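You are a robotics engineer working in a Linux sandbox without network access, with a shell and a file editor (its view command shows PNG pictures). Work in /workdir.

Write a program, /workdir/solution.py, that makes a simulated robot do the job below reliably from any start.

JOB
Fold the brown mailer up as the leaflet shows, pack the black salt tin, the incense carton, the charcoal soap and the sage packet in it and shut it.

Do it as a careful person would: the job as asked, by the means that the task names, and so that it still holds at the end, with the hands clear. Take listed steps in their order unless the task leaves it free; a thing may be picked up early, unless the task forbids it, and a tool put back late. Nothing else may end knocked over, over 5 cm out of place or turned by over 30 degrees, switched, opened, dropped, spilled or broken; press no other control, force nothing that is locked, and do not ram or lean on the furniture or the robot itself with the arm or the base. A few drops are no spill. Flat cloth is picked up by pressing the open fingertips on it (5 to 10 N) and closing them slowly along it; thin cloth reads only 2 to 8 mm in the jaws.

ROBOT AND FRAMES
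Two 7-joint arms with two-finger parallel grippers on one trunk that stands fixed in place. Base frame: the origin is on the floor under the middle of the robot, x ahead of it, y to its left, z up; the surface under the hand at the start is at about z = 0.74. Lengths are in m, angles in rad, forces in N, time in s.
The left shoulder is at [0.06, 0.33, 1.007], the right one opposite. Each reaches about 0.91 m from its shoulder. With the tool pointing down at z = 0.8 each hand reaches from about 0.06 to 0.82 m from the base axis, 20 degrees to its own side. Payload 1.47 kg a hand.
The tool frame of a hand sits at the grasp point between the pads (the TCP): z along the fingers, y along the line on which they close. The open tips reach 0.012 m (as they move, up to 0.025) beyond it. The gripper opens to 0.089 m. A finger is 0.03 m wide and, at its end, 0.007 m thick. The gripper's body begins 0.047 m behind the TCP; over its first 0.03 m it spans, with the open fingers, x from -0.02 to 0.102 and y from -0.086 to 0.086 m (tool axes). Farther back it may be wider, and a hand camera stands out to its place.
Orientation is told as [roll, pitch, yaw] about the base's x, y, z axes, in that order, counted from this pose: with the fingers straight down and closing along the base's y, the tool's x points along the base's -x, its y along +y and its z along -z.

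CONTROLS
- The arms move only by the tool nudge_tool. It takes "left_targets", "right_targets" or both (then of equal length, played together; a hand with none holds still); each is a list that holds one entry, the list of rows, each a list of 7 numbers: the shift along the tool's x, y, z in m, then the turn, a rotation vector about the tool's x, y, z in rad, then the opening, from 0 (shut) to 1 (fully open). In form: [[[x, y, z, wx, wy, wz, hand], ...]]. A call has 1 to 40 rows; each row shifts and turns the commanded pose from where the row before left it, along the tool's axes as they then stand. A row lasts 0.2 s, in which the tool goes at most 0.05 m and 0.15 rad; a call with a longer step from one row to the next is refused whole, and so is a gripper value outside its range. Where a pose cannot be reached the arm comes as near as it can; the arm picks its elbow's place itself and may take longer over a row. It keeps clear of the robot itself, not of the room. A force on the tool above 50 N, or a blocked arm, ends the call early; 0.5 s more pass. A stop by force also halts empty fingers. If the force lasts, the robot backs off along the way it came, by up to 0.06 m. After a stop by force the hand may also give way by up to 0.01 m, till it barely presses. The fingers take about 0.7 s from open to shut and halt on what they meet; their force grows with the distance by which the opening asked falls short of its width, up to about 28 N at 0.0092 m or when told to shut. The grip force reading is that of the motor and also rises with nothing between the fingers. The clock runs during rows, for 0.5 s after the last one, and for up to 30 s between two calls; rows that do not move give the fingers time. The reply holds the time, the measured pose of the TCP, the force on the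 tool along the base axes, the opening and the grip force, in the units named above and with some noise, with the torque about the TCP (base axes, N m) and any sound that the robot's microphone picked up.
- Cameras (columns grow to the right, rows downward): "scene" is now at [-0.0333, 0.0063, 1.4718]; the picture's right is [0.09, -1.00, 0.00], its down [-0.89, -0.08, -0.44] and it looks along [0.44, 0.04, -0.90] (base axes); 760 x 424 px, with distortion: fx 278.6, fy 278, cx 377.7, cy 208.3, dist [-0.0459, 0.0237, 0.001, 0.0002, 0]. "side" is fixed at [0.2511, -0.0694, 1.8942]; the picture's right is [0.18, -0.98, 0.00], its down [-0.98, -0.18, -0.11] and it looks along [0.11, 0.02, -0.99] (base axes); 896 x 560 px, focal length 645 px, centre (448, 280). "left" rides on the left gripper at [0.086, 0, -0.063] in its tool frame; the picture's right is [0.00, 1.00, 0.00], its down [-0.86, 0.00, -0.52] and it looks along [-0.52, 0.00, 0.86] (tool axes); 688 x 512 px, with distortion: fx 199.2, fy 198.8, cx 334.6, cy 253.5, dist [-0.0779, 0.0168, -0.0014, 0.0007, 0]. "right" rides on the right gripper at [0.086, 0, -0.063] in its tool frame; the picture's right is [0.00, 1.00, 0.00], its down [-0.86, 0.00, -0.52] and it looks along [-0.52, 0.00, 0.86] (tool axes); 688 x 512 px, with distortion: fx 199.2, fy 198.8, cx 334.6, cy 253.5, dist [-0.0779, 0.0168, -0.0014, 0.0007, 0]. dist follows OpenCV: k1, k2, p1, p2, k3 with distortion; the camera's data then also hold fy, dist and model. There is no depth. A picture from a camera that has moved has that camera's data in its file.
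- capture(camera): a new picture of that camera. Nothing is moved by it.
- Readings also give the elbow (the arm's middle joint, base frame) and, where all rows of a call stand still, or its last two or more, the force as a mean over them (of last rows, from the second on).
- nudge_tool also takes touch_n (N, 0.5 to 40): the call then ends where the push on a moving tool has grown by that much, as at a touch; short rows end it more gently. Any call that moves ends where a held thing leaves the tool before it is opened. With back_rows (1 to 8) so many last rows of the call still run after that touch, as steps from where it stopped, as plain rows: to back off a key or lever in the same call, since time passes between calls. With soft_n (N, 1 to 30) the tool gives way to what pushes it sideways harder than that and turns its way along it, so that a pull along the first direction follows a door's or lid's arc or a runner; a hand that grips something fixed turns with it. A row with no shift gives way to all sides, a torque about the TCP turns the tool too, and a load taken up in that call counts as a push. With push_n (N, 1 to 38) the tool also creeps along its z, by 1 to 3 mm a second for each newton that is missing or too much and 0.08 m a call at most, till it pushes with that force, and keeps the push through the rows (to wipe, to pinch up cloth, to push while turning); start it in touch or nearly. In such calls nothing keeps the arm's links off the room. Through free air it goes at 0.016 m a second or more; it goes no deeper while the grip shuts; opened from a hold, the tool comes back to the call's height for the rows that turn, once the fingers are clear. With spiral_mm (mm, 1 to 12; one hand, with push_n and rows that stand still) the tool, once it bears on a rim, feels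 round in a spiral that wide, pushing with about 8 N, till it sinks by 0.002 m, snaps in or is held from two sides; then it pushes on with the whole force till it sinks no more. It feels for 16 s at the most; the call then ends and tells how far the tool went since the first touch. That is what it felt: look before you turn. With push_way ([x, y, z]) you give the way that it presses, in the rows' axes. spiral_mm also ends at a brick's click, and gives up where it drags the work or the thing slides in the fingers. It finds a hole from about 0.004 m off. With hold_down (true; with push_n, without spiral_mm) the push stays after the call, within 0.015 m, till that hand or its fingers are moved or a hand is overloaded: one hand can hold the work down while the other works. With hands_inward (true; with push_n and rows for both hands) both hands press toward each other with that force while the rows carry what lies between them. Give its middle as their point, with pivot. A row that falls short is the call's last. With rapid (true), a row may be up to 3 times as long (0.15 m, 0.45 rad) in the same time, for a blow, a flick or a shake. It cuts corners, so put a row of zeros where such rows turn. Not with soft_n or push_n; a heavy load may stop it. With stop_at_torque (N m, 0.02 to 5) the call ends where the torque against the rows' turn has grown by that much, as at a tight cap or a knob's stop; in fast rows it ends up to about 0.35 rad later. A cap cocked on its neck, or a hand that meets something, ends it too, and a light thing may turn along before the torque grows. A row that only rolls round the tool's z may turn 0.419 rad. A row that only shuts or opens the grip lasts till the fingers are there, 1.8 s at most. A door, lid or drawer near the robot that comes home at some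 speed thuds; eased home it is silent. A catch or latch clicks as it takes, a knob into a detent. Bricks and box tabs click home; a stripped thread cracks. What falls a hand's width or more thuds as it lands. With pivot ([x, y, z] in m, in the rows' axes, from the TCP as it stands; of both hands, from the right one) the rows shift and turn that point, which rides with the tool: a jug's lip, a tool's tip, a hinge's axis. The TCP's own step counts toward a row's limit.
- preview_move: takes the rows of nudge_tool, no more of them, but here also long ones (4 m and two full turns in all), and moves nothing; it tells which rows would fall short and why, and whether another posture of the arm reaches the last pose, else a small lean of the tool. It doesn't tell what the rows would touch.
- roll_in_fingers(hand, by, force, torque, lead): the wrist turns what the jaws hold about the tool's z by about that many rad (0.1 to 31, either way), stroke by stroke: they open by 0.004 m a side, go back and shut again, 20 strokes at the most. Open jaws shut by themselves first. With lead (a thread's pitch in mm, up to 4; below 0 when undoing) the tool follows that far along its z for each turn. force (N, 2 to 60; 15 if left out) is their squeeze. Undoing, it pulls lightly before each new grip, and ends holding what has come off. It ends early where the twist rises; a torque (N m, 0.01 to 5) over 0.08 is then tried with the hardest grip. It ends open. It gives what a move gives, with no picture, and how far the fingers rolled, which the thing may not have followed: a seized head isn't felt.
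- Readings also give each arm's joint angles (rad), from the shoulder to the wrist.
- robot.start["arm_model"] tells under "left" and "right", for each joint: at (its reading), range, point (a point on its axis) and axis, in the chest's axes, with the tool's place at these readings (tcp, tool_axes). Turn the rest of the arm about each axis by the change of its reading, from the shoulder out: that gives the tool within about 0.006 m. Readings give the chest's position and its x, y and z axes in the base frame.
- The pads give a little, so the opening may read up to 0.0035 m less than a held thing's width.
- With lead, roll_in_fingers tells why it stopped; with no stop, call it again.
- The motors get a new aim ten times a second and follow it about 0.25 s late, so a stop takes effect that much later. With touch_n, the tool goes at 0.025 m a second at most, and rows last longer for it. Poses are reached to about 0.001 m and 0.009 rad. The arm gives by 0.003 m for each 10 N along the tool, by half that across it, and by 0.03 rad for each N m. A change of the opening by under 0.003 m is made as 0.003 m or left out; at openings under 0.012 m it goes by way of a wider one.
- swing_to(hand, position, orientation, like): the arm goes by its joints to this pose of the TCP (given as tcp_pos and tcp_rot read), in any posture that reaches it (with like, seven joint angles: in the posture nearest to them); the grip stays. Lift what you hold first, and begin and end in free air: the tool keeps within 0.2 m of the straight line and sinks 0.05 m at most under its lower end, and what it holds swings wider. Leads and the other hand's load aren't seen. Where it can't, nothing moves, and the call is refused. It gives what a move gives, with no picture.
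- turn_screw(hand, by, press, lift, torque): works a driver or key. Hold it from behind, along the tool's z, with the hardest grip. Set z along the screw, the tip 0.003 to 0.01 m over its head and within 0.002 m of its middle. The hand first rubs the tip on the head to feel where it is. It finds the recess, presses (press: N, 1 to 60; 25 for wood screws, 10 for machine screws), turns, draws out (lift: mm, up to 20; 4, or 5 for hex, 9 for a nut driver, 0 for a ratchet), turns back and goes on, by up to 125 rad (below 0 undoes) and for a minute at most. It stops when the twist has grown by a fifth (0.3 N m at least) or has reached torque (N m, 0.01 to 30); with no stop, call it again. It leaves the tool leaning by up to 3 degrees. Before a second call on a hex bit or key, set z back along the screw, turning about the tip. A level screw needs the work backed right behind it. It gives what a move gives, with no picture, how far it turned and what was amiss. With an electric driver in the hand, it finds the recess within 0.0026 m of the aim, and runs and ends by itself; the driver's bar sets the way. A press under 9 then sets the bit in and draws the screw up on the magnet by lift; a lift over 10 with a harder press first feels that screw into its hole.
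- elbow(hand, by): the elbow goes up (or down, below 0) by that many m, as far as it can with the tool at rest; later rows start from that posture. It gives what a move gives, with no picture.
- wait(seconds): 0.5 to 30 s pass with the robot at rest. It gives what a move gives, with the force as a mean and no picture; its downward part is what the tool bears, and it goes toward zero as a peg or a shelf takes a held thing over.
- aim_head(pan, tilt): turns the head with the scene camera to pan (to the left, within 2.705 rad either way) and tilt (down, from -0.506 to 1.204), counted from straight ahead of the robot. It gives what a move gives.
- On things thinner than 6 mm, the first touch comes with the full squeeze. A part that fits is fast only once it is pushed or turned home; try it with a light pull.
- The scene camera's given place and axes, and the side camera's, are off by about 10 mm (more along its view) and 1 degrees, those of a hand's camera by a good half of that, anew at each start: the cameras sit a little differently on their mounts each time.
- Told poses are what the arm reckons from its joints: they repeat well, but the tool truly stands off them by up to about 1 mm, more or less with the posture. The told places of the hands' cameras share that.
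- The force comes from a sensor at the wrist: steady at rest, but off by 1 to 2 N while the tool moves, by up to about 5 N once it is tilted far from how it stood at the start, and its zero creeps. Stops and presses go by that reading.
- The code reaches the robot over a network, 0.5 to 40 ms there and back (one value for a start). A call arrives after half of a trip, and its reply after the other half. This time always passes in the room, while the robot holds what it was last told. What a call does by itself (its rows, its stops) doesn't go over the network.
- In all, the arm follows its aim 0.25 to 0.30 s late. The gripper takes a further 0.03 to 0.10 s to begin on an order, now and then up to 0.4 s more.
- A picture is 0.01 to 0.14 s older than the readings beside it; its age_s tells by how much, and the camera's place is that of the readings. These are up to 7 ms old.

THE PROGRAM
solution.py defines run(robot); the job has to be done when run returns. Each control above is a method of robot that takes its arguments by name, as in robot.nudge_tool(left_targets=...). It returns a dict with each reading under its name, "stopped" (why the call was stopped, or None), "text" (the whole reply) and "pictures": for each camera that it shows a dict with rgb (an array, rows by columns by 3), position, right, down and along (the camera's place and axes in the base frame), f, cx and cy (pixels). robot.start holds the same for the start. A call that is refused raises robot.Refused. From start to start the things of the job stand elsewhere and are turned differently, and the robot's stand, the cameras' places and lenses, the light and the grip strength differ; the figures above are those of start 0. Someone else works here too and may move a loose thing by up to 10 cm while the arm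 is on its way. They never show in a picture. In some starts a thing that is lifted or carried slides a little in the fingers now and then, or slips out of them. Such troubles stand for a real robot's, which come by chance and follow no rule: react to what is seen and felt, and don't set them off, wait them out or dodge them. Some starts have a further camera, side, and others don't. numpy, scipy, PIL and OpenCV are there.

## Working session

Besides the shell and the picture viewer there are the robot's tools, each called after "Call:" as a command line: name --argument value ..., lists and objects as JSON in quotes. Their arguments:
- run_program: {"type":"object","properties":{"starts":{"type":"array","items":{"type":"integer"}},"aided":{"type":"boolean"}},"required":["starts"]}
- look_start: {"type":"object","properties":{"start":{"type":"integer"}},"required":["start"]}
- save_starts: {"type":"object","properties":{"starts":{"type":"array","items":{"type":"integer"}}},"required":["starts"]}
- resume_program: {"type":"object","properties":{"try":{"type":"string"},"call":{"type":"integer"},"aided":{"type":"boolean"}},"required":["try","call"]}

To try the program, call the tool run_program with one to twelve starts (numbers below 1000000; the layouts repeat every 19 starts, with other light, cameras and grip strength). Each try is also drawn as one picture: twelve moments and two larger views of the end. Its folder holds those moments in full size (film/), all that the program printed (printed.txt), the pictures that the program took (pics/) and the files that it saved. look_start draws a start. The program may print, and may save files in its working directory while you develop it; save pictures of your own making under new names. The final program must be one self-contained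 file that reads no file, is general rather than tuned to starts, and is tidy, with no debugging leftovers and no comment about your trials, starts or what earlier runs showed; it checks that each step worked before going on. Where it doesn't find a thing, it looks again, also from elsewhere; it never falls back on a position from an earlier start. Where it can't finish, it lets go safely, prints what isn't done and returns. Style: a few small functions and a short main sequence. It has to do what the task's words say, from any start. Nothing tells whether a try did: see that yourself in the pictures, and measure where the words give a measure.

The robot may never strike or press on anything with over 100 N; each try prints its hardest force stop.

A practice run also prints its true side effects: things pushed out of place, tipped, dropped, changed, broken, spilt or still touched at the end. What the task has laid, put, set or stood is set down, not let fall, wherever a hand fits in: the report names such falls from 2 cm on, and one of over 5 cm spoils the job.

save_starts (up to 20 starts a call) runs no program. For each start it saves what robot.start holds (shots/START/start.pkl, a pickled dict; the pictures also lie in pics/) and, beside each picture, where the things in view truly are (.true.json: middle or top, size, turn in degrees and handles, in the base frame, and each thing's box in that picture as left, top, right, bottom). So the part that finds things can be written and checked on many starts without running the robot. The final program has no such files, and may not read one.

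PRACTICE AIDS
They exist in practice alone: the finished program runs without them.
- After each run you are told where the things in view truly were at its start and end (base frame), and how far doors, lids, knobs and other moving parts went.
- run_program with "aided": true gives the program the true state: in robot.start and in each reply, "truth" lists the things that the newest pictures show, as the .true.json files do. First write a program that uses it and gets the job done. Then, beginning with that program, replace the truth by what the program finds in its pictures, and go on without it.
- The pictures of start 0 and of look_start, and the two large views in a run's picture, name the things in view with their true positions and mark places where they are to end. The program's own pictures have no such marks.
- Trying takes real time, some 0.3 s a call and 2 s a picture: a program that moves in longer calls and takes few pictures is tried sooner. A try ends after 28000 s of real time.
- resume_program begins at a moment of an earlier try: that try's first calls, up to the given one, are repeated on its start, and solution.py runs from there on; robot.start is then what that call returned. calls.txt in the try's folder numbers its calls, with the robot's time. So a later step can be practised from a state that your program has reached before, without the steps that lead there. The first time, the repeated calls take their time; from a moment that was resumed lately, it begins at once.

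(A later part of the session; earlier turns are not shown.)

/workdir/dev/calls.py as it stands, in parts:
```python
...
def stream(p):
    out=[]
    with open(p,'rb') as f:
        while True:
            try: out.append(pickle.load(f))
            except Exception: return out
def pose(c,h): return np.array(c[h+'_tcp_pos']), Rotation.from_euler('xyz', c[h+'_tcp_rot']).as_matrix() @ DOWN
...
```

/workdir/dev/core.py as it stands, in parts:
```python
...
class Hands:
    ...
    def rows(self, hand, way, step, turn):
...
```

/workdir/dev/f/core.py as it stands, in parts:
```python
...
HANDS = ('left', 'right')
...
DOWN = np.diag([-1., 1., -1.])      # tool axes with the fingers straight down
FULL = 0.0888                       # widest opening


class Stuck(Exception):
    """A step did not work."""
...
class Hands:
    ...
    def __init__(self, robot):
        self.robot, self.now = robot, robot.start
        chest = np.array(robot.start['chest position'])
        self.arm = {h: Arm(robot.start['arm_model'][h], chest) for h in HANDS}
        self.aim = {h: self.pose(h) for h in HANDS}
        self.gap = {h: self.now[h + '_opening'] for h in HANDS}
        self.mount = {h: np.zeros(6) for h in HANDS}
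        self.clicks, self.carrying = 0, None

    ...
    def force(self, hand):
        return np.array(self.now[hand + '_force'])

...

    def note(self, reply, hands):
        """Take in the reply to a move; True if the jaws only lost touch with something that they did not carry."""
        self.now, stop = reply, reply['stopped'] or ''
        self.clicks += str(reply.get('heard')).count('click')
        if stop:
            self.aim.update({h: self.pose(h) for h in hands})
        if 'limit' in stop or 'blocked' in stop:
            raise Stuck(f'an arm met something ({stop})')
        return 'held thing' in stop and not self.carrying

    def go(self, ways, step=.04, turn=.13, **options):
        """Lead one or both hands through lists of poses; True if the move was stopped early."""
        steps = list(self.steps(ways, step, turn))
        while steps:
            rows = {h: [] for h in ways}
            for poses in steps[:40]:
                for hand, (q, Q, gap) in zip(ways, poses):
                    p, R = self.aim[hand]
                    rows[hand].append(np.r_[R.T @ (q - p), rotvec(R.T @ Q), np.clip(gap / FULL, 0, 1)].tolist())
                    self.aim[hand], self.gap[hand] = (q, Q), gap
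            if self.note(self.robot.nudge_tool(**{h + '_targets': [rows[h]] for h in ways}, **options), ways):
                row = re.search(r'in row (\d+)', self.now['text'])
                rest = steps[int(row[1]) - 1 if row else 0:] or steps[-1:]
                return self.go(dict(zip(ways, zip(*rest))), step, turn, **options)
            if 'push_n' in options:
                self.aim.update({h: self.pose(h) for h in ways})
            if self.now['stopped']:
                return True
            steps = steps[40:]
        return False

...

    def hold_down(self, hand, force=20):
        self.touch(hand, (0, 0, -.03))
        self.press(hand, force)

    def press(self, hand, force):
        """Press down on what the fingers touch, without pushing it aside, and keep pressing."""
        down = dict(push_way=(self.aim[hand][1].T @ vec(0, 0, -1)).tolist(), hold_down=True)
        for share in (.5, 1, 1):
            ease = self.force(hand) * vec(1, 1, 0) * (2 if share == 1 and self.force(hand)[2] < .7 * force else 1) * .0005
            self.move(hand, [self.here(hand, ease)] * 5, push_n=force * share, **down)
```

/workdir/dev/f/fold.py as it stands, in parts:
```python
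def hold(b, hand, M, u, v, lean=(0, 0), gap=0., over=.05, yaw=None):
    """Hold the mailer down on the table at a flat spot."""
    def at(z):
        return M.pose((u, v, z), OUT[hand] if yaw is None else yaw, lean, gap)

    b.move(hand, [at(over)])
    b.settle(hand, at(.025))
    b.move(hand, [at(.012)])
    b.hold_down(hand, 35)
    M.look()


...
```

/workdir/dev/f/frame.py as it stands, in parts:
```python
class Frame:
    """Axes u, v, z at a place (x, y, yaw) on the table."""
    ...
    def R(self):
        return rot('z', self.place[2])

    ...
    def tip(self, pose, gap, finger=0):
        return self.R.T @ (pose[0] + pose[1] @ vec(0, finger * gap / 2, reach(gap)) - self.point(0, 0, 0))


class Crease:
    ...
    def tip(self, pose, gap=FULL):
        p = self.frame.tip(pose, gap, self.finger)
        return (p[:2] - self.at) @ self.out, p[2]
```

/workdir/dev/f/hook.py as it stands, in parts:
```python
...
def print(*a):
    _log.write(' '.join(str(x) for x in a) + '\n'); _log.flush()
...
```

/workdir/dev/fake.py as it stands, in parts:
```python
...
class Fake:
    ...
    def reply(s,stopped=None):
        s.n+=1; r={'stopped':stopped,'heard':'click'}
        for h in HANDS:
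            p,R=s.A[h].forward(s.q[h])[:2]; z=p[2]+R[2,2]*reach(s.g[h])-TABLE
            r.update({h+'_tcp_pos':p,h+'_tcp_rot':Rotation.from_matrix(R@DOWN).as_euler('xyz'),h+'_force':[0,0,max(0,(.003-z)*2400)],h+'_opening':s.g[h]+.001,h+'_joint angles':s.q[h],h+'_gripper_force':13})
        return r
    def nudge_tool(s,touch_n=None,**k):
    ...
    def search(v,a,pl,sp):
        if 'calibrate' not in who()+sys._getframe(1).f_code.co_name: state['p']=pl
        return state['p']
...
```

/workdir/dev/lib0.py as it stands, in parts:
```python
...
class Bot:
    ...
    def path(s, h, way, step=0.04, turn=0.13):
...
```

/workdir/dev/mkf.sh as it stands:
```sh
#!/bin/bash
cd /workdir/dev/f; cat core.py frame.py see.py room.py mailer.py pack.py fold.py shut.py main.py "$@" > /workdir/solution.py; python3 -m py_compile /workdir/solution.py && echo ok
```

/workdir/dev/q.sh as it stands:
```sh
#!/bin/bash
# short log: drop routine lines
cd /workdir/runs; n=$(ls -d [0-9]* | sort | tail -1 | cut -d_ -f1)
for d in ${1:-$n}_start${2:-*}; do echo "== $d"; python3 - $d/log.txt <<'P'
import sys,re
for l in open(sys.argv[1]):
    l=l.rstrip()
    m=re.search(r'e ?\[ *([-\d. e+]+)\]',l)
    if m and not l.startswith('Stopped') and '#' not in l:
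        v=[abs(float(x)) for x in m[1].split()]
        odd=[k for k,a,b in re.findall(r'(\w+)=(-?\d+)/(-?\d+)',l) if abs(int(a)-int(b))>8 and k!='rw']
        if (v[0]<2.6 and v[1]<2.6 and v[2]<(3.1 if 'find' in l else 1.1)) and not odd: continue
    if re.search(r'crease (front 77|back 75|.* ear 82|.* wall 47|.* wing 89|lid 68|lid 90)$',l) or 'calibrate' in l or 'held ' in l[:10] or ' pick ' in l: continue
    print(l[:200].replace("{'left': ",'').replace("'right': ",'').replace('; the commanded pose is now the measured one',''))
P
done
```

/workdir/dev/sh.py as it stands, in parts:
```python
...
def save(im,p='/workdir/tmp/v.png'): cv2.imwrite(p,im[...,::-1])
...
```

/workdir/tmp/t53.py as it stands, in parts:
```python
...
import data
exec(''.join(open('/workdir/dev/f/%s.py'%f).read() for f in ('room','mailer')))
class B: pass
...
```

```bash
cd /workdir; cat > dev/t.py <<'E'
import sys,glob,os; sys.argv=sys.argv[:1]
exec(open('/workdir/dev/calls.py').read().split("if __name__")[0])
for r in sorted(glob.glob('/workdir/runs/*')):
    if int(os.path.basename(r)[:3])<95 or not os.path.exists(r+'/calls.pk'): continue
    cur=[]; M=Frame((0,0,0))
    for c in stream(r+'/calls.pk'):
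        if 'look' in c:
            if c['true'][0] is not None: M=Frame(c['true'][0])
            continue
        if c['who'].endswith('front_wall/pry/pry_once'):
            g=c['left_opening']; t=M.tip(pose(c,'left'),g)*1e3; F=M.R.T@c['left_force']
            if t[2]>4 and t[2]<39 and len(cur)>0 or F[0]<-8: cur.append('z%.0f %.0f,%.0f/%.0f'%(t[2],F[0],F[2],c['right_force'][2]))
    if cur: print(os.path.basename(r),' | '.join(cur))
E
dev/py dev/t.py | cut -c1-260
```

```text
095_start12 z2 -9,4/35 | z2 -12,3/34 | z7 -12,-1/34 | z13 -11,-1/34 | z18 -12,-1/34 | z25 -13,1/34 | z31 -13,2/34 | z37 -13,4/34 | z20 0,0/34
095_start5 z3 -10,4/35 | z3 -12,3/35 | z8 -10,-0/34 | z14 -12,-1/34 | z20 -12,-1/34 | z26 -13,1/34 | z32 -12,2/34 | z38 -13,4/34 | z20 0,0/34
095_start7 z3 -10,6/35 | z3 -11,2/35 | z8 -10,-0/35 | z14 -11,-0/35 | z19 -12,-1/35 | z25 -13,1/35 | z31 -13,2/34 | z38 -12,4/34 | z20 0,0/35
095_start9 z2 -9,3/34 | z2 -11,2/34 | z8 -11,0/34 | z13 -12,-1/34 | z19 -12,-1/34 | z25 -13,1/34 | z32 -13,2/33 | z38 -12,4/33 | z20 -0,0/34
102_start12 z2 -10,3/35 | z7 -10,-1/35 | z12 -11,-1/35 | z19 -12,-1/35 | z24 -13,0/34 | z30 -14,2/34 | z37 -12,3/34 | z19 -0,0/35
102_start13 z2 -10,3/36 | z7 -10,-1/35 | z13 -11,-1/35 | z19 -13,-1/35 | z25 -13,1/34 | z32 -13,2/35 | z38 -12,4/34 | z20 0,-0/35
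102_start15 z3 -10,3/35 | z8 -10,-0/35 | z14 -11,-1/35 | z19 -12,-1/35 | z25 -14,2/35 | z32 -12,2/35 | z37 -14,4/35 | z20 -0,0/35
102_start7 z3 -10,4/34 | z3 -10,2/34 | z8 -10,-0/34 | z13 -11,-1/34 | z19 -12,-1/34 | z24 -13,1/34 | z31 -13,2/34 | z37 -13,4/34 | z21 0,0/35
103_start28 z3 -11,1/34 | z8 -11,-0/34 | z14 -11,-0/34 | z19 -11,-1/34 | z25 -13,1/34 | z31 -13,2/34 | z37 -14,4/34 | z20 -0,0/35
103_start36 z3 -10,3/35 | z3 -12,2/35 | z8 -11,-0/35 | z14 -11,-1/35 | z20 -12,-1/35 | z26 -12,1/35 | z33 -13,3/35 | z39 -12,4/35 | z20 0,0/35
103_start40 z3 -8,3/35 | z3 -12,4/35 | z7 -11,-1/35 | z14 -12,-1/35 | z20 -13,-1/35 | z27 -13,1/35 | z33 -13,2/35 | z39 -12,4/35 | z20 -0,-0/35
103_start52 z3 -9,3/36 | z3 -11,1/36 | z8 -11,-1/36 | z14 -12,-1/36 | z17 1,0/3
103_start54 z3 -10,3/34 | z8 -9,-0/34 | z14 -11,-0/34 | z19 -11,-1/34 | z25 -14,1/34 | z31 -14,2/34 | z37 -12,4/34 | z20 -0,0/34
103_start56 z2 -11,3/34 | z8 -10,-0/34 | z13 -12,-0/34 | z19 -12,-1/34 | z25 -13,1/34 | z32 -13,3/34 | z38 -12,4/34 | z20 -0,0/34
```

```bash
cd /workdir; python3 - <<'E'
p='dev/f/core.py'; s=open(p).read()
old=s[s.index("    def note(self, reply, hands):"):s.index("    def go(self, ways")]
new='''    def note(self, reply, hands):
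        """Take in the reply to a move; True if something harmless has cut it short and it is to go on."""
        holding = [h for h in HANDS if h not in hands and self.force(h)[2] > .8 * HOLD]
        self.now, stop = reply, reply['stopped'] or ''
        self.clicks += str(reply.get('heard')).count('click')
        if stop:
            self.aim.update({h: self.pose(h) for h in (*hands, *holding)})
        if holding and f'{holding[0]} hand' in stop and self.jolts < 3:     # a jolt ends the hold of a resting hand
            self.jolts += 1
            self.press(holding[0], HOLD)
            return True
        if 'limit' in stop or 'blocked' in stop:
            raise Stuck(f'an arm met something ({stop})')
        return 'held thing' in stop and not self.carrying

'''
s=s.replace(old,new)
s=s.replace("""            if self.note(self.robot.nudge_tool(**{h + '_targets': [rows[h]] for h in ways}, **options), ways):
                row = re.search(r'in row (\\d+)', self.now['text'])
""","""            reply = self.robot.nudge_tool(**{h + '_targets': [rows[h]] for h in ways}, **options)
            if self.note(reply, ways):
                row = re.search(r'in row (\\d+)', reply['text'])
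""")
s=s.replace("self.clicks, self.carrying = 0, None","self.clicks, self.jolts, self.carrying = 0, 0, None")
s=s.replace("FULL = 0.0888                       # widest opening\n","FULL = 0.0888                       # widest opening\nHOLD = 35                           # force with which one hand holds the mailer down for the other\n")
s=s.replace("def hold_down(self, hand, force=20):","def hold_down(self, hand, force=HOLD):")
open(p,'w').write(s)
for f in ('fold','shut'):
    p='dev/f/%s.py'%f; s=open(p).read(); s=s.replace('b.hold_down(hand, 35)','b.hold_down(hand)'); open(p,'w').write(s)
E
grep -n "hold_down" dev/f/{core,fold,shut}.py; grep -n "reply" dev/f/core.py; dev/mkf.sh hook.py
```

```text
dev/f/core.py:223:    def hold_down(self, hand, force=HOLD):
dev/f/core.py:229:        down = dict(push_way=(self.aim[hand][1].T @ vec(0, 0, -1)).tolist(), hold_down=True)
dev/f/fold.py:11:    b.hold_down(hand)
dev/f/fold.py:208:    b.hold_down(hand, 20)
dev/f/shut.py:10:    b.hold_down(hand)
141:    def note(self, reply, hands):
142:        """Take in the reply to a move; True if something harmless has cut it short and it is to go on."""
144:        self.now, stop = reply, reply['stopped'] or ''
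145:        self.clicks += str(reply.get('heard')).count('click')
166:            reply = self.robot.nudge_tool(**{h + '_targets': [rows[h]] for h in ways}, **options)
167:            if self.note(reply, ways):
168:                row = re.search(r'in row (\d+)', reply['text'])
ok
```

Call:
run_program --starts '[52,42,38,48]' --aided true

```text
start 52: the program ran to its end; ended at 918 s after 551 calls; force stops 0; side effects: none; picture: runs/104_start52/film.png
truly, at the start (base frame, m): brown mailer middle [0.483, 0.144, 0.741], turned -168.0 degrees; black salt tin middle [0.262, 0.178, 0.749], turned 31.0 degrees; brown mailer inside top [0.484, 0.14, 0.743], turned -168.0 degrees; incense carton middle [0.421, 0.324, 0.749], turned -134.0 degrees; charcoal soap middle [0.294, -0.34, 0.749], turned -161.0 degrees; sage packet middle [0.431, -0.434, 0.749], turned 169.0 degrees; brown mailer front wall middle [0.465, 0.229, 0.741], turned to 0.0 degrees (shut 90.0, open 0.0); brown mailer right front ear middle [0.353, 0.205, 0.741], turned to -0.0 degrees (shut 90.0, open 0.0); brown mailer left front ear middle [0.578, 0.252, 0.741], turned to -0.0 degrees (shut 90.0, open 0.0); brown mailer right outer wall middle [0.361, 0.118, 0.741], turned to -0.0 degrees (shut 90.0, open 0.0); brown mailer left outer wall middle [0.605, 0.169, 0.741], turned to -0.0 degrees (shut 90.0, open 0.0); brown mailer right wall top middle [0.327, 0.111, 0.741], turned to 0.0 degrees (shut 90.0, open 0.0); brown mailer right lid wing middle [0.416, -0.049, 0.741], turned to 0.0 degrees (shut 90.0, open 0.0); brown mailer back wall middle [0.501, 0.057, 0.741], turned to -0.0 degrees (shut 90.0, open 0.0); brown mailer tuck flap middle [0.536, -0.108,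 0.741], turned to -0.0 degrees (shut 90.0, open 0.0); brown mailer left wall top middle [0.639, 0.177, 0.741], turned to 0.0 degrees (shut 90.0, open 0.0)
truly, at the end (base frame, m): brown mailer middle [0.392, 0.036, 0.741], turned -93.0 degrees; black salt tin middle [0.603, 0.369, 0.75], turned 73.0 degrees; brown mailer inside top [0.396, 0.036, 0.743], turned -93.0 degrees; incense carton middle [0.65, 0.349, 0.749], turned -131.0 degrees; charcoal soap middle [0.294, -0.34, 0.749], turned -161.0 degrees; sage packet middle [0.431, -0.434, 0.749], turned 169.0 degrees; brown mailer right lid wing middle [0.443, -0.072, 0.86], turned to -1.2 degrees (shut 90.0, open 0.0); brown mailer tuck flap middle [0.441, 0.033, 0.942], turned to 9.8 degrees (shut 90.0, open 0.0); brown mailer right wall top middle [0.387, -0.054, 0.805], turned to 87.3 degrees (shut 90.0, open 0.0); brown mailer left lid wing middle [0.454, 0.138, 0.86], turned to -1.3 degrees (shut 90.0, open 0.0); brown mailer right outer wall middle [0.387, -0.057, 0.773], turned to 89.6 degrees (shut 90.0, open 0.0); brown mailer right inner wall middle [0.387, -0.05, 0.774], turned to 92.3 degrees (shut 90.0, open 0.0); brown mailer lid middle [0.448, 0.033, 0.859], turned to 2.0 degrees (shut 90.0, open 0.0); brown mailer left wall top middle [0.397, 0.126, 0.804], turned to 91.1 degrees (shut 90.0, open 0.0); brown mailer left outer wall middle [0.397, 0.13, 0.773], turned to 89.6 degrees (shut 90.0, open 0.0); brown mailer left inner wall middle [0.397, 0.122, 0.773], turned to 88.2 degrees (shut 90.0, open 0.0)
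truly, parts that move: brown mailer front wall turns from 90 (shut) to 0 (open) degrees: 0 at the start, 0 to 140.2 on the way, 90.1 at the end; brown mailer right front ear turns from 90 (shut) to 0 (open) degrees: -0 at the start, -11 to 126.4 on the way, 89.5 at the end; brown mailer left front ear turns from 90 (shut) to 0 (open) degrees: -0 at the start, -11 to 130.4 on the way, 89.5 at the end; brown mailer right outer wall turns from 90 (shut) to 0 (open) degrees: -0 at the start, -0 to 91.4 on the way, 89.6 at the end; brown mailer left outer wall turns from 90 (shut) to 0 (open) degrees: -0 at the start, -0 to 91.3 on the way, 89.6 at the end; brown mailer right wall top turns from 90 (shut) to 0 (open) degrees: 0 at the start, -0.3 to 98.4 on the way, 87.3 at the end; brown mailer right lid wing turns from 90 (shut) to 0 (open) degrees: 0 at the start, -1.3 to 0.2 on the way, -1.2 at the end; brown mailer back wall turns from 90 (shut) to 0 (open) degrees: -0 at the start, -0 to 89.4 on the way, 89.4 at the end

start 42: the program ran to its end; ended at 1192 s after 710 calls; force stops 0; side effects: none; picture: runs/104_start42/film.png
truly, at the start (base frame, m): brown mailer middle [0.477, -0.071, 0.741], turned -116.0 degrees; black salt tin middle [0.622, 0.19, 0.749], turned 125.0 degrees; brown mailer inside top [0.481, -0.073, 0.743], turned -116.0 degrees; incense carton middle [0.492, 0.218, 0.749], turned -90.0 degrees; charcoal soap middle [0.399, -0.412, 0.749], turned 147.0 degrees; sage packet middle [0.535, -0.429, 0.749], turned 103.0 degrees; brown mailer left front ear middle [0.451, 0.071, 0.741], turned to -0.0 degrees (shut 90.0, open 0.0); brown mailer right inner wall middle [0.391, -0.245, 0.741], turned to 0.0 degrees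 (shut 90.0, open 0.0); brown mailer right wall top middle [0.407, -0.214, 0.741], turned to 0.0 degrees (shut 90.0, open 0.0); brown mailer right outer wall middle [0.422, -0.183, 0.741], turned to -0.0 degrees (shut 90.0, open 0.0); brown mailer right back ear middle [0.504, -0.212, 0.741], turned to 0.0 degrees (shut 90.0, open 0.0); brown mailer left wall top middle [0.548, 0.072, 0.741], turned to 0.0 degrees (shut 90.0, open 0.0); brown mailer left outer wall middle [0.533, 0.041, 0.741], turned to -0.0 degrees (shut 90.0, open 0.0); brown mailer left inner wall middle [0.564, 0.103, 0.741], turned to 0.0 degrees (shut 90.0, open 0.0); brown mailer front wall middle [0.399, -0.032, 0.741], turned to 0.0 degrees (shut 90.0, open 0.0); brown mailer right lid wing middle [0.588, -0.243, 0.741], turned to 0.0 degrees (shut 90.0, open 0.0)
truly, at the end (base frame, m): brown mailer middle [0.386, 0.034, 0.741], turned -91.0 degrees; brown mailer inside top [0.39, 0.034, 0.743], turned -91.0 degrees; brown mailer right wall top middle [0.384, -0.056, 0.804], turned to 93.3 degrees (shut 90.0, open 0.0); brown mailer left wall top middle [0.387, 0.124, 0.804], turned to 93.9 degrees (shut 90.0, open 0.0); brown mailer right outer wall middle [0.384, -0.06, 0.773], turned to 89.6 degrees (shut 90.0, open 0.0); brown mailer left outer wall middle [0.387, 0.127, 0.773], turned to 89.6 degrees (shut 90.0, open 0.0); brown mailer right lid wing middle [0.385, -0.048, 0.779], turned to 91.7 degrees (shut 90.0, open 0.0); brown mailer right inner wall middle [0.384, -0.053, 0.773], turned to 86.0 degrees (shut 90.0, open 0.0); brown mailer left inner wall middle [0.387, 0.12, 0.773], turned to 85.4 degrees (shut 90.0, open 0.0); brown mailer lid middle [0.386, 0.034, 0.802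], turned to 91.5 degrees (shut 90.0, open 0.0); brown mailer front wall middle [0.329, 0.035, 0.773], turned to 89.5 degrees (shut 90.0, open 0.0); brown mailer tuck flap middle [0.332, 0.035, 0.772], turned to 88.1 degrees (shut 90.0, open 0.0); brown mailer back wall middle [0.441, 0.033, 0.773], turned to 90.9 degrees (shut 90.0, open 0.0)
truly, parts that move: brown mailer left front ear turns from 90 (shut) to 0 (open) degrees: -0 at the start, -12.1 to 125.9 on the way, 89.5 at the end; brown mailer right inner wall turns from 90 (shut) to 0 (open) degrees: 0 at the start, 0 to 104.1 on the way, 86 at the end; brown mailer right wall top turns from 90 (shut) to 0 (open) degrees: 0 at the start, -0.3 to 98.6 on the way, 93.3 at the end; brown mailer right outer wall turns from 90 (shut) to 0 (open) degrees: -0 at the start, -0 to 91.6 on the way, 89.6 at the end; brown mailer right back ear turns from 90 (shut) to 0 (open) degrees: 0 at the start, -2.7 to 133.8 on the way, 89.5 at the end; brown mailer left wall top turns from 90 (shut) to 0 (open) degrees: 0 at the start, -0.2 to 99.2 on the way, 93.9 at the end; brown mailer left outer wall turns from 90 (shut) to 0 (open) degrees: -0 at the start, -0 to 91.4 on the way, 89.6 at the end; brown mailer left inner wall turns from 90 (shut) to 0 (open) degrees: 0 at the start, 0 to 98 on the way, 85.4 at the end

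start 38: the program ran to its end; ended at 1146 s after 661 calls; force stops 0; side effects: none; picture: runs/104_start38/film.png
truly, at the start (base frame, m): brown mailer middle [0.389, -0.002, 0.741], turned -90.0 degrees; black salt tin middle [0.355, 0.302, 0.749], turned -117.0 degrees; brown mailer inside top [0.393, -0.002, 0.743], turned -90.0 degrees; incense carton middle [0.323, 0.426, 0.749], turned -26.0 degrees; charcoal soap middle [0.357, -0.302, 0.749], turned -95.0 degrees; sage packet middle [0.313, -0.397, 0.749], turned 138.0 degrees; brown mailer left lid wing middle [0.563, 0.103, 0.741], turned to 0.0 degrees (shut 90.0, open 0.0); brown mailer left back ear middle [0.475, 0.113, 0.741], turned to 0.0 degrees (shut 90.0, open 0.0); brown mailer right back ear middle [0.475, -0.117, 0.741], turned to 0.0 degrees (shut 90.0, open 0.0); brown mailer right wall top middle [0.389, -0.162, 0.741], turned to 0.0 degrees (shut 90.0, open 0.0); brown mailer right outer wall middle [0.389, -0.127, 0.741], turned to -0.0 degrees (shut 90.0, open 0.0); brown mailer right inner wall middle [0.389, -0.196, 0.741], turned to 0.0 degrees (shut 90.0, open 0.0); brown mailer left inner wall middle [0.389, 0.192, 0.741], turned to 0.0 degrees (shut 90.0, open 0.0); brown mailer left wall top middle [0.389, 0.158, 0.741], turned to 0.0 degrees (shut 90.0, open 0.0); brown mailer left outer wall middle [0.389, 0.123, 0.741], turned to -0.0 degrees (shut 90.0, open 0.0); brown mailer right lid wing middle [0.563, -0.107, 0.741], turned to 0.0 degrees (shut 90.0, open 0.0)
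truly, at the end (base frame, m): brown mailer middle [0.348, 0.02, 0.741], turned -91.0 degrees; brown mailer inside top [0.352, 0.02, 0.743], turned -91.0 degrees; brown mailer right wall top middle [0.346, -0.07, 0.804], turned to 93.2 degrees (shut 90.0, open 0.0); brown mailer left wall top middle [0.35, 0.111, 0.804], turned to 94.2 degrees (shut 90.0, open 0.0); brown mailer right outer wall middle [0.346, -0.073, 0.773], turned to 89.6 degrees (shut 90.0, open 0.0); brown mailer left outer wall middle [0.35, 0.114, 0.773], turned to 89.6 degrees (shut 90.0, open 0.0); brown mailer right lid wing middle [0.348, -0.062, 0.779], turned to 89.5 degrees (shut 90.0, open 0.0); brown mailer right inner wall middle [0.347, -0.066, 0.773], turned to 86.2 degrees (shut 90.0, open 0.0); brown mailer left inner wall middle [0.35, 0.107, 0.773], turned to 85.1 degrees (shut 90.0, open 0.0); brown mailer lid middle [0.349, 0.02, 0.802], turned to 91.5 degrees (shut 90.0, open 0.0); brown mailer front wall middle [0.292, 0.022, 0.773], turned to 89.7 degrees (shut 90.0, open 0.0); brown mailer tuck flap middle [0.295, 0.021, 0.772], turned to 88.1 degrees (shut 90.0, open 0.0); brown mailer back wall middle [0.404, 0.019, 0.773], turned to 90.7 degrees (shut 90.0, open 0.0); leaflet middle [0.595, -0.393, 0.873], turned -77.0 degrees
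truly, parts that move: brown mailer left lid wing turns from 90 (shut) to 0 (open) degrees: 0 at the start, -1.1 to 90.8 on the way, 90.6 at the end; brown mailer left back ear turns from 90 (shut) to 0 (open) degrees: 0 at the start, -1.2 to 135.3 on the way, 89.5 at the end; brown mailer right back ear turns from 90 (shut) to 0 (open) degrees: 0 at the start, -1.7 to 132.5 on the way, 89.5 at the end; brown mailer right wall top turns from 90 (shut) to 0 (open) degrees: 0 at the start, -0.3 to 98.1 on the way, 93.2 at the end; brown mailer right outer wall turns from 90 (shut) to 0 (open) degrees: -0 at the start, -0 to 91.4 on the way, 89.6 at the end; brown mailer right inner wall turns from 90 (shut) to 0 (open) degrees: 0 at the start, 0 to 105.9 on the way, 86.2 at the end; brown mailer left inner wall turns from 90 (shut) to 0 (open) degrees: 0 at the start, 0 to 103.4 on the way, 85.1 at the end; brown mailer left wall top turns from 90 (shut) to 0 (open) degrees: 0 at the start, -0.2 to 99.7 on the way, 94.2 at the end

start 48: the program ran to its end; ended at 1184 s after 701 calls; force stops 0; side effects: none; picture: runs/104_start48/film.png
truly, at the start (base frame, m): brown mailer middle [0.411, -0.191, 0.741], turned 27.0 degrees; black salt tin middle [0.406, 0.337, 0.749], turned -137.0 degrees; brown mailer inside top [0.409, -0.188, 0.743], turned 27.0 degrees; incense carton middle [0.372, 0.24, 0.749], turned 161.0 degrees; charcoal soap middle [0.537, -0.342, 0.749], turned 8.0 degrees; sage packet middle [0.397, -0.411, 0.749], turned -97.0 degrees; brown mailer right lid wing middle [0.425, 0.012, 0.741], turned to 0.0 degrees (shut 90.0, open 0.0); brown mailer right back ear middle [0.473, -0.062, 0.741], turned to 0.0 degrees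 (shut 90.0, open 0.0); brown mailer left front ear middle [0.348, -0.321, 0.741], turned to -0.0 degrees (shut 90.0, open 0.0); brown mailer front wall middle [0.45, -0.27, 0.741], turned to 0.0 degrees (shut 90.0, open 0.0); brown mailer lid middle [0.331, -0.036, 0.741], turned to -0.0 degrees (shut 90.0, open 0.0); brown mailer tuck flap middle [0.293, 0.038, 0.741], turned to -0.0 degrees (shut 90.0, open 0.0); brown mailer left outer wall middle [0.299, -0.248, 0.741], turned to -0.0 degrees (shut 90.0, open 0.0); brown mailer right inner wall middle [0.583, -0.103, 0.741], turned to 0.0 degrees (shut 90.0, open 0.0); brown mailer right wall top middle [0.553, -0.119, 0.741], turned to 0.0 degrees (shut 90.0, open 0.0); brown mailer left wall top middle [0.268, -0.264, 0.741], turned to -0.0 degrees (shut 90.0, open 0.0)
truly, at the end (base frame, m): brown mailer middle [0.38, 0.033, 0.741], turned -88.0 degrees; brown mailer inside top [0.384, 0.033, 0.743], turned -88.0 degrees; brown mailer right wall top middle [0.383, -0.057, 0.804], turned to 93.5 degrees (shut 90.0, open 0.0); brown mailer left wall top middle [0.376, 0.123, 0.804], turned to 93.9 degrees (shut 90.0, open 0.0); brown mailer right outer wall middle [0.384, -0.061, 0.773], turned to 89.6 degrees (shut 90.0, open 0.0); brown mailer left outer wall middle [0.376, 0.126, 0.773], turned to 89.6 degrees (shut 90.0, open 0.0); brown mailer right lid wing middle [0.384, -0.049, 0.779], turned to 90.6 degrees (shut 90.0, open 0.0); brown mailer left lid wing middle [0.378, 0.115, 0.779], turned to 89.8 degrees (shut 90.0, open 0.0); brown mailer right inner wall middle [0.383, -0.053, 0.773], turned to 85.9 degrees (shut 90.0, open 0.0); brown mailer left inner wall middle [0.376, 0.119, 0.773],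 turned to 85.4 degrees (shut 90.0, open 0.0); brown mailer lid middle [0.38, 0.033, 0.802], turned to 91.5 degrees (shut 90.0, open 0.0); brown mailer front wall middle [0.323, 0.031, 0.773], turned to 89.5 degrees (shut 90.0, open 0.0); brown mailer tuck flap middle [0.326, 0.031, 0.772], turned to 88.1 degrees (shut 90.0, open 0.0); brown mailer back wall middle [0.436, 0.035, 0.773], turned to 90.9 degrees (shut 90.0, open 0.0); leaflet middle [0.705, -0.464, 0.873], turned -90.0 degrees
truly, parts that move: brown mailer right lid wing turns from 90 (shut) to 0 (open) degrees: 0 at the start, -0.9 to 90.7 on the way, 90.6 at the end; brown mailer right back ear turns from 90 (shut) to 0 (open) degrees: 0 at the start, -1.6 to 133.5 on the way, 89.5 at the end; brown mailer left front ear turns from 90 (shut) to 0 (open) degrees: -0 at the start, -11.1 to 126.4 on the way, 89.5 at the end; brown mailer front wall turns from 90 (shut) to 0 (open) degrees: 0 at the start, 0 to 140.3 on the way, 89.5 at the end; brown mailer lid turns from 90 (shut) to 0 (open) degrees: -0 at the start, -1.8 to 91.5 on the way, 91.5 at the end; brown mailer tuck flap turns from 90 (shut) to 0 (open) degrees: -0 at the start, -0 to 109.5 on the way, 88.1 at the end; brown mailer left outer wall turns from 90 (shut) to 0 (open) degrees: -0 at the start, -0 to 91.3 on the way, 89.6 at the end; brown mailer right inner wall turns from 90 (shut) to 0 (open) degrees: 0 at the start, 0 to 104.8 on the way, 85.9 at the end
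```

```bash
cd /workdir; dev/q.sh 104; dev/py dev/calls.py 104_start52 490 551 lr | cut -c1-150
```

```text
== 104_start38
work (array([0.35, 0.03, 0.  ]), array([0.35, 0.03, 0.  ])) desk [ 0.49 -0.03  0.  ] stand [ 0.6   -0.393 12.   ]
77 slide (0, 0.195), (0, -0.195)} [ 0.388 -0.002 -0.024] [0.35 0.03 0.  ]
  #401 lock: heard: click, click
  #430 lock: heard: click, click
642 shut e[-3.8  0.5  0.4] lid=68/68
645 shut e[-3.9  0.4  0.6]
646 crease tuck 103
654 shut e[-3.8  0.6 -0. ] lid=92/90
657 shut e[-3.8  0.6 -0. ]
658 crease tuck 90
== 104_start42
18 find black salt tin e [3.9 0.2 0. ]
work (array([0.44, 0.04, 0.  ]), array([0.39, 0.04, 0.  ])) desk [ 0.59 -0.13  0.  ] stand [ 0.745 -0.498 22.   ]
97 slide (0, 0.195), (0, -0.195)} [  0.479  -0.071 -26.462] [0.44 0.04 0.  ]
116 slide (0, 0.195), (0, -0.195)} [ 0.456  0.03  -5.686] [0.44 0.04 0.  ]
203 slide (0, 0.195), (0, -0.195)} [ 0.446  0.038 -1.603] [0.39 0.04 0.  ]
  #465 lock: heard: click, click
  #492 lock: heard: click, click
695 crease tuck 103
707 crease tuck 90
== 104_start48
work (array([0.39, 0.04, 0.  ]), array([0.39, 0.04, 0.  ])) desk [ 0.54  -0.115  0.   ] stand [ 0.7   -0.458  0.   ]
24 make_room e[-3.5 -1.  -0.1]
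45 make_room e[-3.5 -0.8 -0.2]
66 make_room e[-3.5 -0.9 -0.2]
78 slide (0.255, 0), (-0.09, 0.05)} [  0.407  -0.192 116.833] [ 0.425 -0.095 68.153]
96 slide (0.255, 0), (-0.09, -0.05)} [ 0.429 -0.105 79.868] [ 0.43  -0.014 29.95 ]
114 slide (0, 0.195), (0, -0.195)} [ 0.432 -0.03  41.497] [0.39 0.04 0.  ]
131 slide (0, 0.195), (0, -0.195)} [0.393 0.029 9.156] [0.39 0.04 0.  ]
260  e[-0.6  2.6 -0.5] back=77/75 lid=5/3
271  e[-0.4  2.6 -0.5] back=72/75
371  e[ 0.1  1.3 -0.3] ll=7/17 lr=18/8 lw=47/47
  #456 lock: heard: click, click
  #483 lock: heard: click, click
686 crease tuck 103
698 crease tuck 90
== 104_start52
work (array([0.39, 0.04, 0.  ]), array([0.39, 0.04, 0.  ])) desk [ 0.49 -0.13  0.  ] stand [ 0.65  -0.503 -2.   ]
94 slide (-0.09, 0.05), (0.255, 0)} [  0.483   0.142 -78.109] [  0.425   0.078 -29.291]
112 slide (0, 0.195), (0, -0.195)} [  0.433   0.097 -43.263] [0.39 0.04 0.  ]
131 slide (0, 0.195), (0, -0.195)} [ 0.398  0.051 -9.638] [0.39 0.04 0.  ]
299 hold e[-0.5 -2.6 -0.5] lbe=82/82 lfe=84/82
  #458 lock: heard: click, click
473  e[-0.3 -3.  -0.2] lbe=90/90 lfe=90/90 ll=90/90 lr=90/90 lw=90/90 lid=2/0
  #489 lock: heard: click, click
Stopped: the incense carton could not be picked up. Not done: pack the incense carton, pack the charcoal soap, pack the sage packet, pack the black salt tin, shut the mailer.
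490 lock nu |l tip[-8.6 86.5 65.6] g0 F[ 0.3 -1.1 18.9] |r tip[ -8.3 -93.   14.7] g10 F[0.3 2.6 0.3]
491 lock nu |l tip[-8.5 86.4 65.6] g0 F[ 0.4 -1.2 18.8] |r tip[ -8.4 -93.4  15.1] g30 F[ 0.  -0.1  0.6]
492 travel nu |l tip[-8.5 86.2 65.6] g0 F[ 0.2 -1.2 20.7] |r tip[ -8.2 -93.5  85.1] g30 F[-0.1 -0.1  0.6]
493 settle nu |l tip[-8.5 86.3 65.6] g0 F[ 0.3 -1.2 20.6] |r tip[ -8.5 -92.3  80.6] g0 F[ 0.2 -0.3  0.3]
494 settle nu |l tip[-8.5 86.2 65.6] g0 F[ 0.1 -1.1 20.8] |r tip[ -8.4 -92.5  79.9] g0 F[-0.1 -0.3  0.4]
495 touch nu |l tip[-8.4 85.3 65.6] g0 F[ 0.  -2.5 20.4] |r tip[ -8.6 -92.7  66.7] g0 F[ 0.4 -0.6  1.3]
496 press nu |l tip[-8.4 85.3 65.6] g0 F[ 0.4 -2.6 19.9] |r tip[ -8.5 -91.4  66.3] g0 F[-4.1 -1.5  9.3]
497 press nu |l tip[-8.4 85.4 65.6] g0 F[ 0.6 -2.6 19.8] |r tip[ -8.5 -91.4  65.5] g0 F[-1.7 -3.9 20.4]
498 press nu |l tip[-8.5 85.4 65.6] g0 F[ 0.6 -2.6 19.9] |r tip[ -8.5 -91.5  65.6] g0 F[-0.6 -0.3 20. ]
499 travel nu |l tip[-13.6  89.2 133.9] g0 F[ 1.2  0.3 -0.7] |r tip[ -8.5 -91.4  65.5] g0 F[-0.7 -0.7 20. ]
500 travel nu |l tip[-13.1  88.5 146.1] g0 F[ 0.7  0.2 -0.1] |r tip[ -8.5 -91.4  65.5] g0 F[-0.8 -0.7 20.6]
501 travel nu |l tip[-13.6  89.3 199.2] g89 F[ 0.6  0.1 -0.3] |r tip[ -8.5 -91.4  65.5] g0 F[-0.2 -1.  19.6]
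502 swing sw |l tip[-29.4 256.6 199.7] g89 F[0.8 0.1 0.1] |r tip[ -8.5 -91.4  65.5] g0 F[-1.1 -0.8 20.7]
503 travel nu |l tip[-29.1 256.5 199.7] g89 F[0.8 0.2 0.2] |r tip[-12.  -94.6 133.4] g0 F[-0.5 -0.9 -0.5]
504 travel nu |l tip[-29.1 256.6 199.7] g89 F[0.8 0.3 0. ] |r tip[-12.3 -94.5 145.8] g0 F[ 0.  -0.2  0.2]
505 travel nu |l tip[-29.1 256.6 199.6] g89 F[ 0.7  0.1 -0.2] |r tip[-12.5 -94.2 200.4] g89 F[ 0.2 -0.2  0.6]
506 swing sw |l tip[-29.1 256.6 199.6] g89 F[ 0.9  0.2 -0.3] |r tip[ -31.2 -263.2  200.3] g89 F[ 0.1 -0.1  0.4]
  look 508 [ 0.392  0.036 -3.   ] {'left rim': 91, 'right rim': 87, 'left wall': 90, 'right wall': 90, 'left front ear': 90, 'right front ear': 90, 'l
510 swing sw |l tip[231.7 313.6 200.3] g89 F[ 1.3  0.5 -0.2] |r tip[ -32.3 -260.2  200.3] g89 F[ 0.1 -0.2  0.4]
512 hover nu |l tip[231.  313.7  89.2] g89 F[ 1.2  0.5 -0.1] |r tip[ -32.3 -260.2  200.3] g89 F[0.3 0.  0.3]
514 pick nu |l tip[232.8 316.4  40.1] g66 F[ 1.4  0.3 -0.4] |r tip[ -32.3 -260.2  200.3] g89 F[0.1 0.  0.1]
515 pick nu |l tip[233.1 316.   21. ] g66 F[1.6 0.6 0.6] |r tip[ -32.3 -260.2  200.3] g89 F[0.1 0.1 0.2]
516 travel nu |l tip[232.3 316.4 191.1] g66 F[ 1.5  0.6 -0.3] |r tip[ -32.3 -260.2  200.3] g89 F[ 0.  -0.1  0.3]
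517 swing sw |l tip[247.2 334.5 192.4] g66 F[ 0.6 -0.1 -0.4] |r tip[ -32.3 -260.2  200.3] g89 F[-0.   0.1  0.5]
518 swing nu |l tip[247.8 334.8 200. ] g89 F[ 0.6  0.  -0.3] |r tip[ -32.3 -260.2  200.3] g89 F[-0.   0.2  0.4]
520 hover nu |l tip[248.3 334.8  90.1] g89 F[ 0.8 -0.4  0. ] |r tip[ -32.3 -260.2  200.3] g89 F[-0.1  0.1  0.3]
522 pick nu |l tip[249.2 334.9  39.2] g66 F[0.8 0.  0.4] |r tip[ -32.3 -260.2  200.3] g89 F[-0.1  0.2  0.3]
523 pick nu |l tip[250.4 334.5  17.5] g66 F[0.8 0.1 0.9] |r tip[ -32.3 -260.2  200.3] g89 F[-0.   0.1  0.2]
524 travel nu |l tip[248.9 334.  191. ] g66 F[ 0.6 -0.2  0. ] |r tip[ -32.3 -260.2  200.3] g89 F[ 0.  -0.2  0.2]
525 swing sw |l tip[248.7 333.5 192. ] g66 F[ 0.8 -0.1 -0.2] |r tip[ -32.3 -260.2  200.3] g89 F[ 0.1 -0.2  0.2]
526 swing nu |l tip[249.5 334.3 199.6] g89 F[ 0.9 -0.1 -0.1] |r tip[ -32.3 -260.2  200.3] g89 F[-0.   0.1  0.1]
528 hover nu |l tip[249.7 334.3  89.7] g89 F[0.7 0.  0.5] |r tip[ -32.3 -260.2  200.3] g89 F[ 0.1 -0.1  0.3]
530 pick nu |l tip[249.1 334.1  39.3] g66 F[1.  0.2 0.7] |r tip[ -32.3 -260.2  200.3] g89 F[ 0.  -0.1  0.1]
531 pick nu |l tip[250.  333.7  17.8] g66 F[ 0.8 -0.3  1. ] |r tip[ -32.3 -260.2  200.3] g89 F[ 0.  -0.1  0.2]
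532 travel nu |l tip[248.6 333.4 190.2] g66 F[ 0.9 -0.2  0.1] |r tip[ -32.3 -260.2  200.3] g89 F[ 0.2 -0.1  0.3]
533 swing sw |l tip[248.7 333.7 192.7] g66 F[ 0.9 -0.2 -0.1] |r tip[ -32.3 -260.2  200.3] g89 F[ 0.1 -0.1  0.2]
534 swing nu |l tip[249.3 334.5 199.9] g89 F[ 0.8 -0.2 -0.1] |r tip[ -32.3 -260.2  200.3] g89 F[ 0.1 -0.2  0.1]
536 hover nu |l tip[248.9 334.4  89.6] g89 F[0.8 0.2 0.2] |r tip[ -32.3 -260.2  200.3] g89 F[ 0.  -0.1  0. ]
538 pick nu |l tip[249.3 334.   39.7] g66 F[ 0.9 -0.2  0.1] |r tip[ -32.3 -260.2  200.3] g89 F[ 0.  -0.1  0.1]
539 pick nu |l tip[249.6 333.9  18. ] g66 F[ 0.7 -0.2  0.5] |r tip[ -32.3 -260.2  200.3] g89 F[0.1 0.  0.3]
540 travel nu |l tip[249.2 334.2 190.8] g66 F[ 0.6 -0.1  0. ] |r tip[ -32.3 -260.2  200.3] g89 F[0.  0.  0.3]
541 swing sw |l tip[248.4 333.8 191.8] g66 F[ 0.5 -0.2 -0.2] |r tip[ -32.3 -260.2  200.3] g89 F[-0.1 -0.   0.1]
542 swing nu |l tip[249.  334.6 199.2] g89 F[ 0.6 -0.2 -0.2] |r tip[ -32.3 -260.2  200.3] g89 F[0.1 0.  0.1]
544 hover nu |l tip[249.1 334.6  89.5] g89 F[ 0.6 -0.1  0.2] |r tip[ -32.3 -260.1  200.3] g89 F[0.2 0.1 0.2]
546 pick nu |l tip[249.5 334.4  40. ] g66 F[1.1 0.1 0.4] |r tip[ -32.3 -260.2  200.3] g89 F[0.1 0.1 0.2]
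547 pick nu |l tip[250.6 334.5  17.8] g66 F[ 0.9 -0.2  0.5] |r tip[ -32.3 -260.2  200.3] g89 F[-0.   0.1  0.2]
548 let_go nu |l tip[249.5 334.5  19.9] g74 F[ 0.6  0.  -0.1] |r tip[ -32.3 -260.2  200.3] g89 F[0.  0.  0.1]
549 touch nu |l tip[249.5 335.  119.9] g74 F[ 0.7 -0.1 -0.2] |r tip[ -32.3 -260.1  200.3] g89 F[0.1 0.1 0.2]
550 let_go nu |l tip[249.5 334.9 119.6] g74 F[ 0.7 -0.3 -0.2] |r tip[ -32.3 -260.2  200.3] g89 F[0.2 0.  0.1]
551 touch nu |l tip[249.6 334.8 119.6] g74 F[ 0.8 -0.3 -0.2] |r tip[ -32.4 -259.6  299.8] g89 F[-0.4 -0.  -0.3]
```

```bash
cd /workdir; grep -n -E "find|pick|park|#5[0-9][0-9]" runs/104_start52/log.txt | cut -c1-220; cat dev/sh.py | head -30
```

```text
2:22 find incense carton e [-0.1 -1.7  0. ]
3:22 find charcoal soap e [ 0.5 -0.5  1. ]
4:22 find sage packet e [ 1.  -0.8  1. ]
5:22 find black salt tin e [-0.4 -1.   0. ]
8:33 find incense carton e [-1.  -0.5  0. ]
9:37 pick incense carton left [ 0.42   0.323 46.   ] 0.0356 4.6
11:54 find black salt tin e [-0.9  0.3  0. ]
12:59 pick black salt tin left [  0.261   0.178 100.   ] 0.0482 20.4
49:513 find incense carton e [-1.  -0.3 -1. ]
50:521 find incense carton e [ 0.3 -0.8 -1. ]
51:529 find incense carton e [-0.2 -1.3 -1. ]
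52:537 find incense carton e [ 0.  -1.1 -1. ]
53:545 find incense carton e [ 0.2 -0.9 -1. ]
54:Stopped: the incense carton could not be picked up. Not done: pack the incense carton, pack the charcoal soap, pack the sage packet, pack the black salt tin, shut the mailer.
import sys
from calls import *
def load(run):
    S=stream('/workdir/runs/%s/shots.pk'%run)
    for s in S: s['pic']['rgb']=cv2.imdecode(s['png'],1)
    return S
def looks(run): return [c for c in stream('/workdir/runs/%s/calls.pk'%run) if 'look' in c]
def draw(im,view,place,angles,col,k=1):
    for n,(R,t) in panels(place,angles).items():
        P=view.project(EDGES[n][0]@R.T+t); cv2.polylines(im,[np.round(((P+.5)*k-.5)*16).astype(np.int32)],True,col,1,cv2.LINE_AA,4)
def tile(ims,n=2):
    ims=list(ims)
    while len(ims)%n: ims.append(np.zeros_like(ims[0]))
    return np.vstack([np.hstack(ims[i:i+n]) for i in range(0,len(ims),n)])
def save(im,p='/workdir/tmp/v.png'): cv2.imwrite(p,im[...,::-1])
if __name__=='__main__':
    ims=[]
    for a in sys.argv[1:]:
        run,ns=a.split(':'); S=load(run)
        for n in ns.split(','):
            for s in S:
                if s['n']==int(n):
                    im=s['pic']['rgb'].copy()
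                    if im.shape[:2]!=(512,688): im=cv2.resize(im,(688,512))
                    cv2.putText(im,'%s %s %s'%(run,n,s['hand']),(5,18),0,.6,(255,0,0),2); ims.append(im)
    save(tile(ims,2 if len(ims)<=4 else 3))
```

```bash
cd /workdir; cat > dev/t.py <<'E'
import sys; sys.argv=sys.argv[:1]
exec(open('/workdir/dev/calls.py').read().split("if __name__")[0])
for c in stream('/workdir/runs/104_start52/calls.pk'):
    if 'n' in c and (514<=c['n']<=515 or 522<=c['n']<=523 or 530<=c['n']<=531):
        print(c['n'],c['time'],c['left_tcp_pos'],c['left_tcp_rot'],c['left_force'],c['left_ft_torque'], c['left_elbow'], c['left_joint angles'])
E
dev/py dev/t.py; dev/py dev/sh.py 104_start52:521; cp tmp/v.png tmp/a.png; ls runs/104_start52/film; python3 -c "
from PIL import Image
import glob
f=sorted(glob.glob('/workdir/runs/104_start52/film/*.png'))[-1]
a=Image.open(f).convert('RGB'); b=Image.open('/workdir/tmp/a.png').crop((0,0,688,512))
o=Image.new('RGB',(a.width+688,max(a.height,512))); o.paste(a,(0,0)); o.paste(b,(a.width,0)); o.save('/workdir/tmp/v.png'); print(o.size)"
```

```text
514 855.2 [0.6392, 0.3377, 0.7995] [-0.002, -0.142, 0.841] [1.4, 0.2, -0.4] [-0.05, 0.19, 0.04] [0.2511, 0.3279, 1.236] [0.009, 0.518, 0.005, 1.873, -0.175, 0.663, -2.154]
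515 857.0 [0.6395, 0.3373, 0.7804] [0.002, -0.14, 0.841] [1.6, 0.5, 0.6] [-0.06, 0.22, 0.02] [0.26, 0.328, 1.2281] [0.009, 0.559, 0.005, 1.871, -0.185, 0.628, -2.143]
522 869.9 [0.6603, 0.3595, 0.7986] [0.0, -0.147, -2.305] [0.8, 0.0, 0.4] [-0.01, 0.11, 0.0] [0.2919, 0.3249, 1.1929] [0.063, 0.721, -0.19, 1.497, 0.258, 1.056, 0.606]
523 871.8 [0.6614, 0.359, 0.7769] [-0.002, -0.141, -2.306] [0.8, 0.1, 0.9] [-0.03, 0.1, -0.01] [0.2991, 0.325, 1.1851] [0.063, 0.757, -0.187, 1.504, 0.264, 1.011, 0.602]
530 881.5 [0.6601, 0.3587, 0.7986] [0.0, -0.142, -2.306] [1.0, 0.1, 0.7] [-0.02, 0.13, -0.01] [0.291, 0.326, 1.194] [0.059, 0.716, -0.182, 1.508, 0.25, 1.045, 0.613]
531 883.5 [0.661, 0.3582, 0.7771] [0.0, -0.142, -2.306] [0.8, -0.3, 1.0] [0.01, 0.08, -0.01] [0.2979, 0.3261, 1.185] [0.056, 0.754, -0.175, 1.508, 0.257, 1.007, 0.607]
00_0s.png
01_41s.png
02_71s.png
03_111s.png
04_160s.png
05_225s.png
06_285s.png
07_392s.png
08_546s.png
09_719s.png
10_811s.png
11_918s.png
(1328, 512)
```

View /workdir/tmp/v.png

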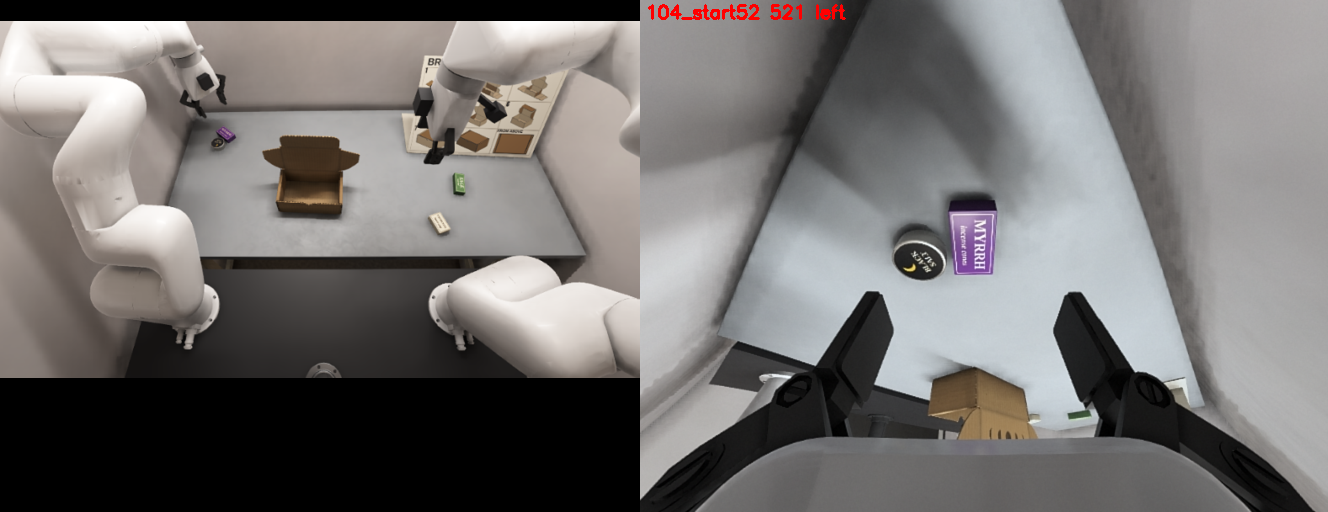

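```bash
cd /workdir; cat dev/dry.sh; cat dev/dry.py | cut -c1-240
```

```text
#!/bin/bash
cd /workdir; dev/py dev/fake.py 0 1 2 3 4 5 6 7 8 9 > tmp/a.txt 2>&1 & dev/py dev/fake.py 10 11 12 13 14 15 16 17 18 > tmp/b.txt 2>&1; wait; cat tmp/a.txt tmp/b.txtcat: dev/dry.py: No such file or directory
```

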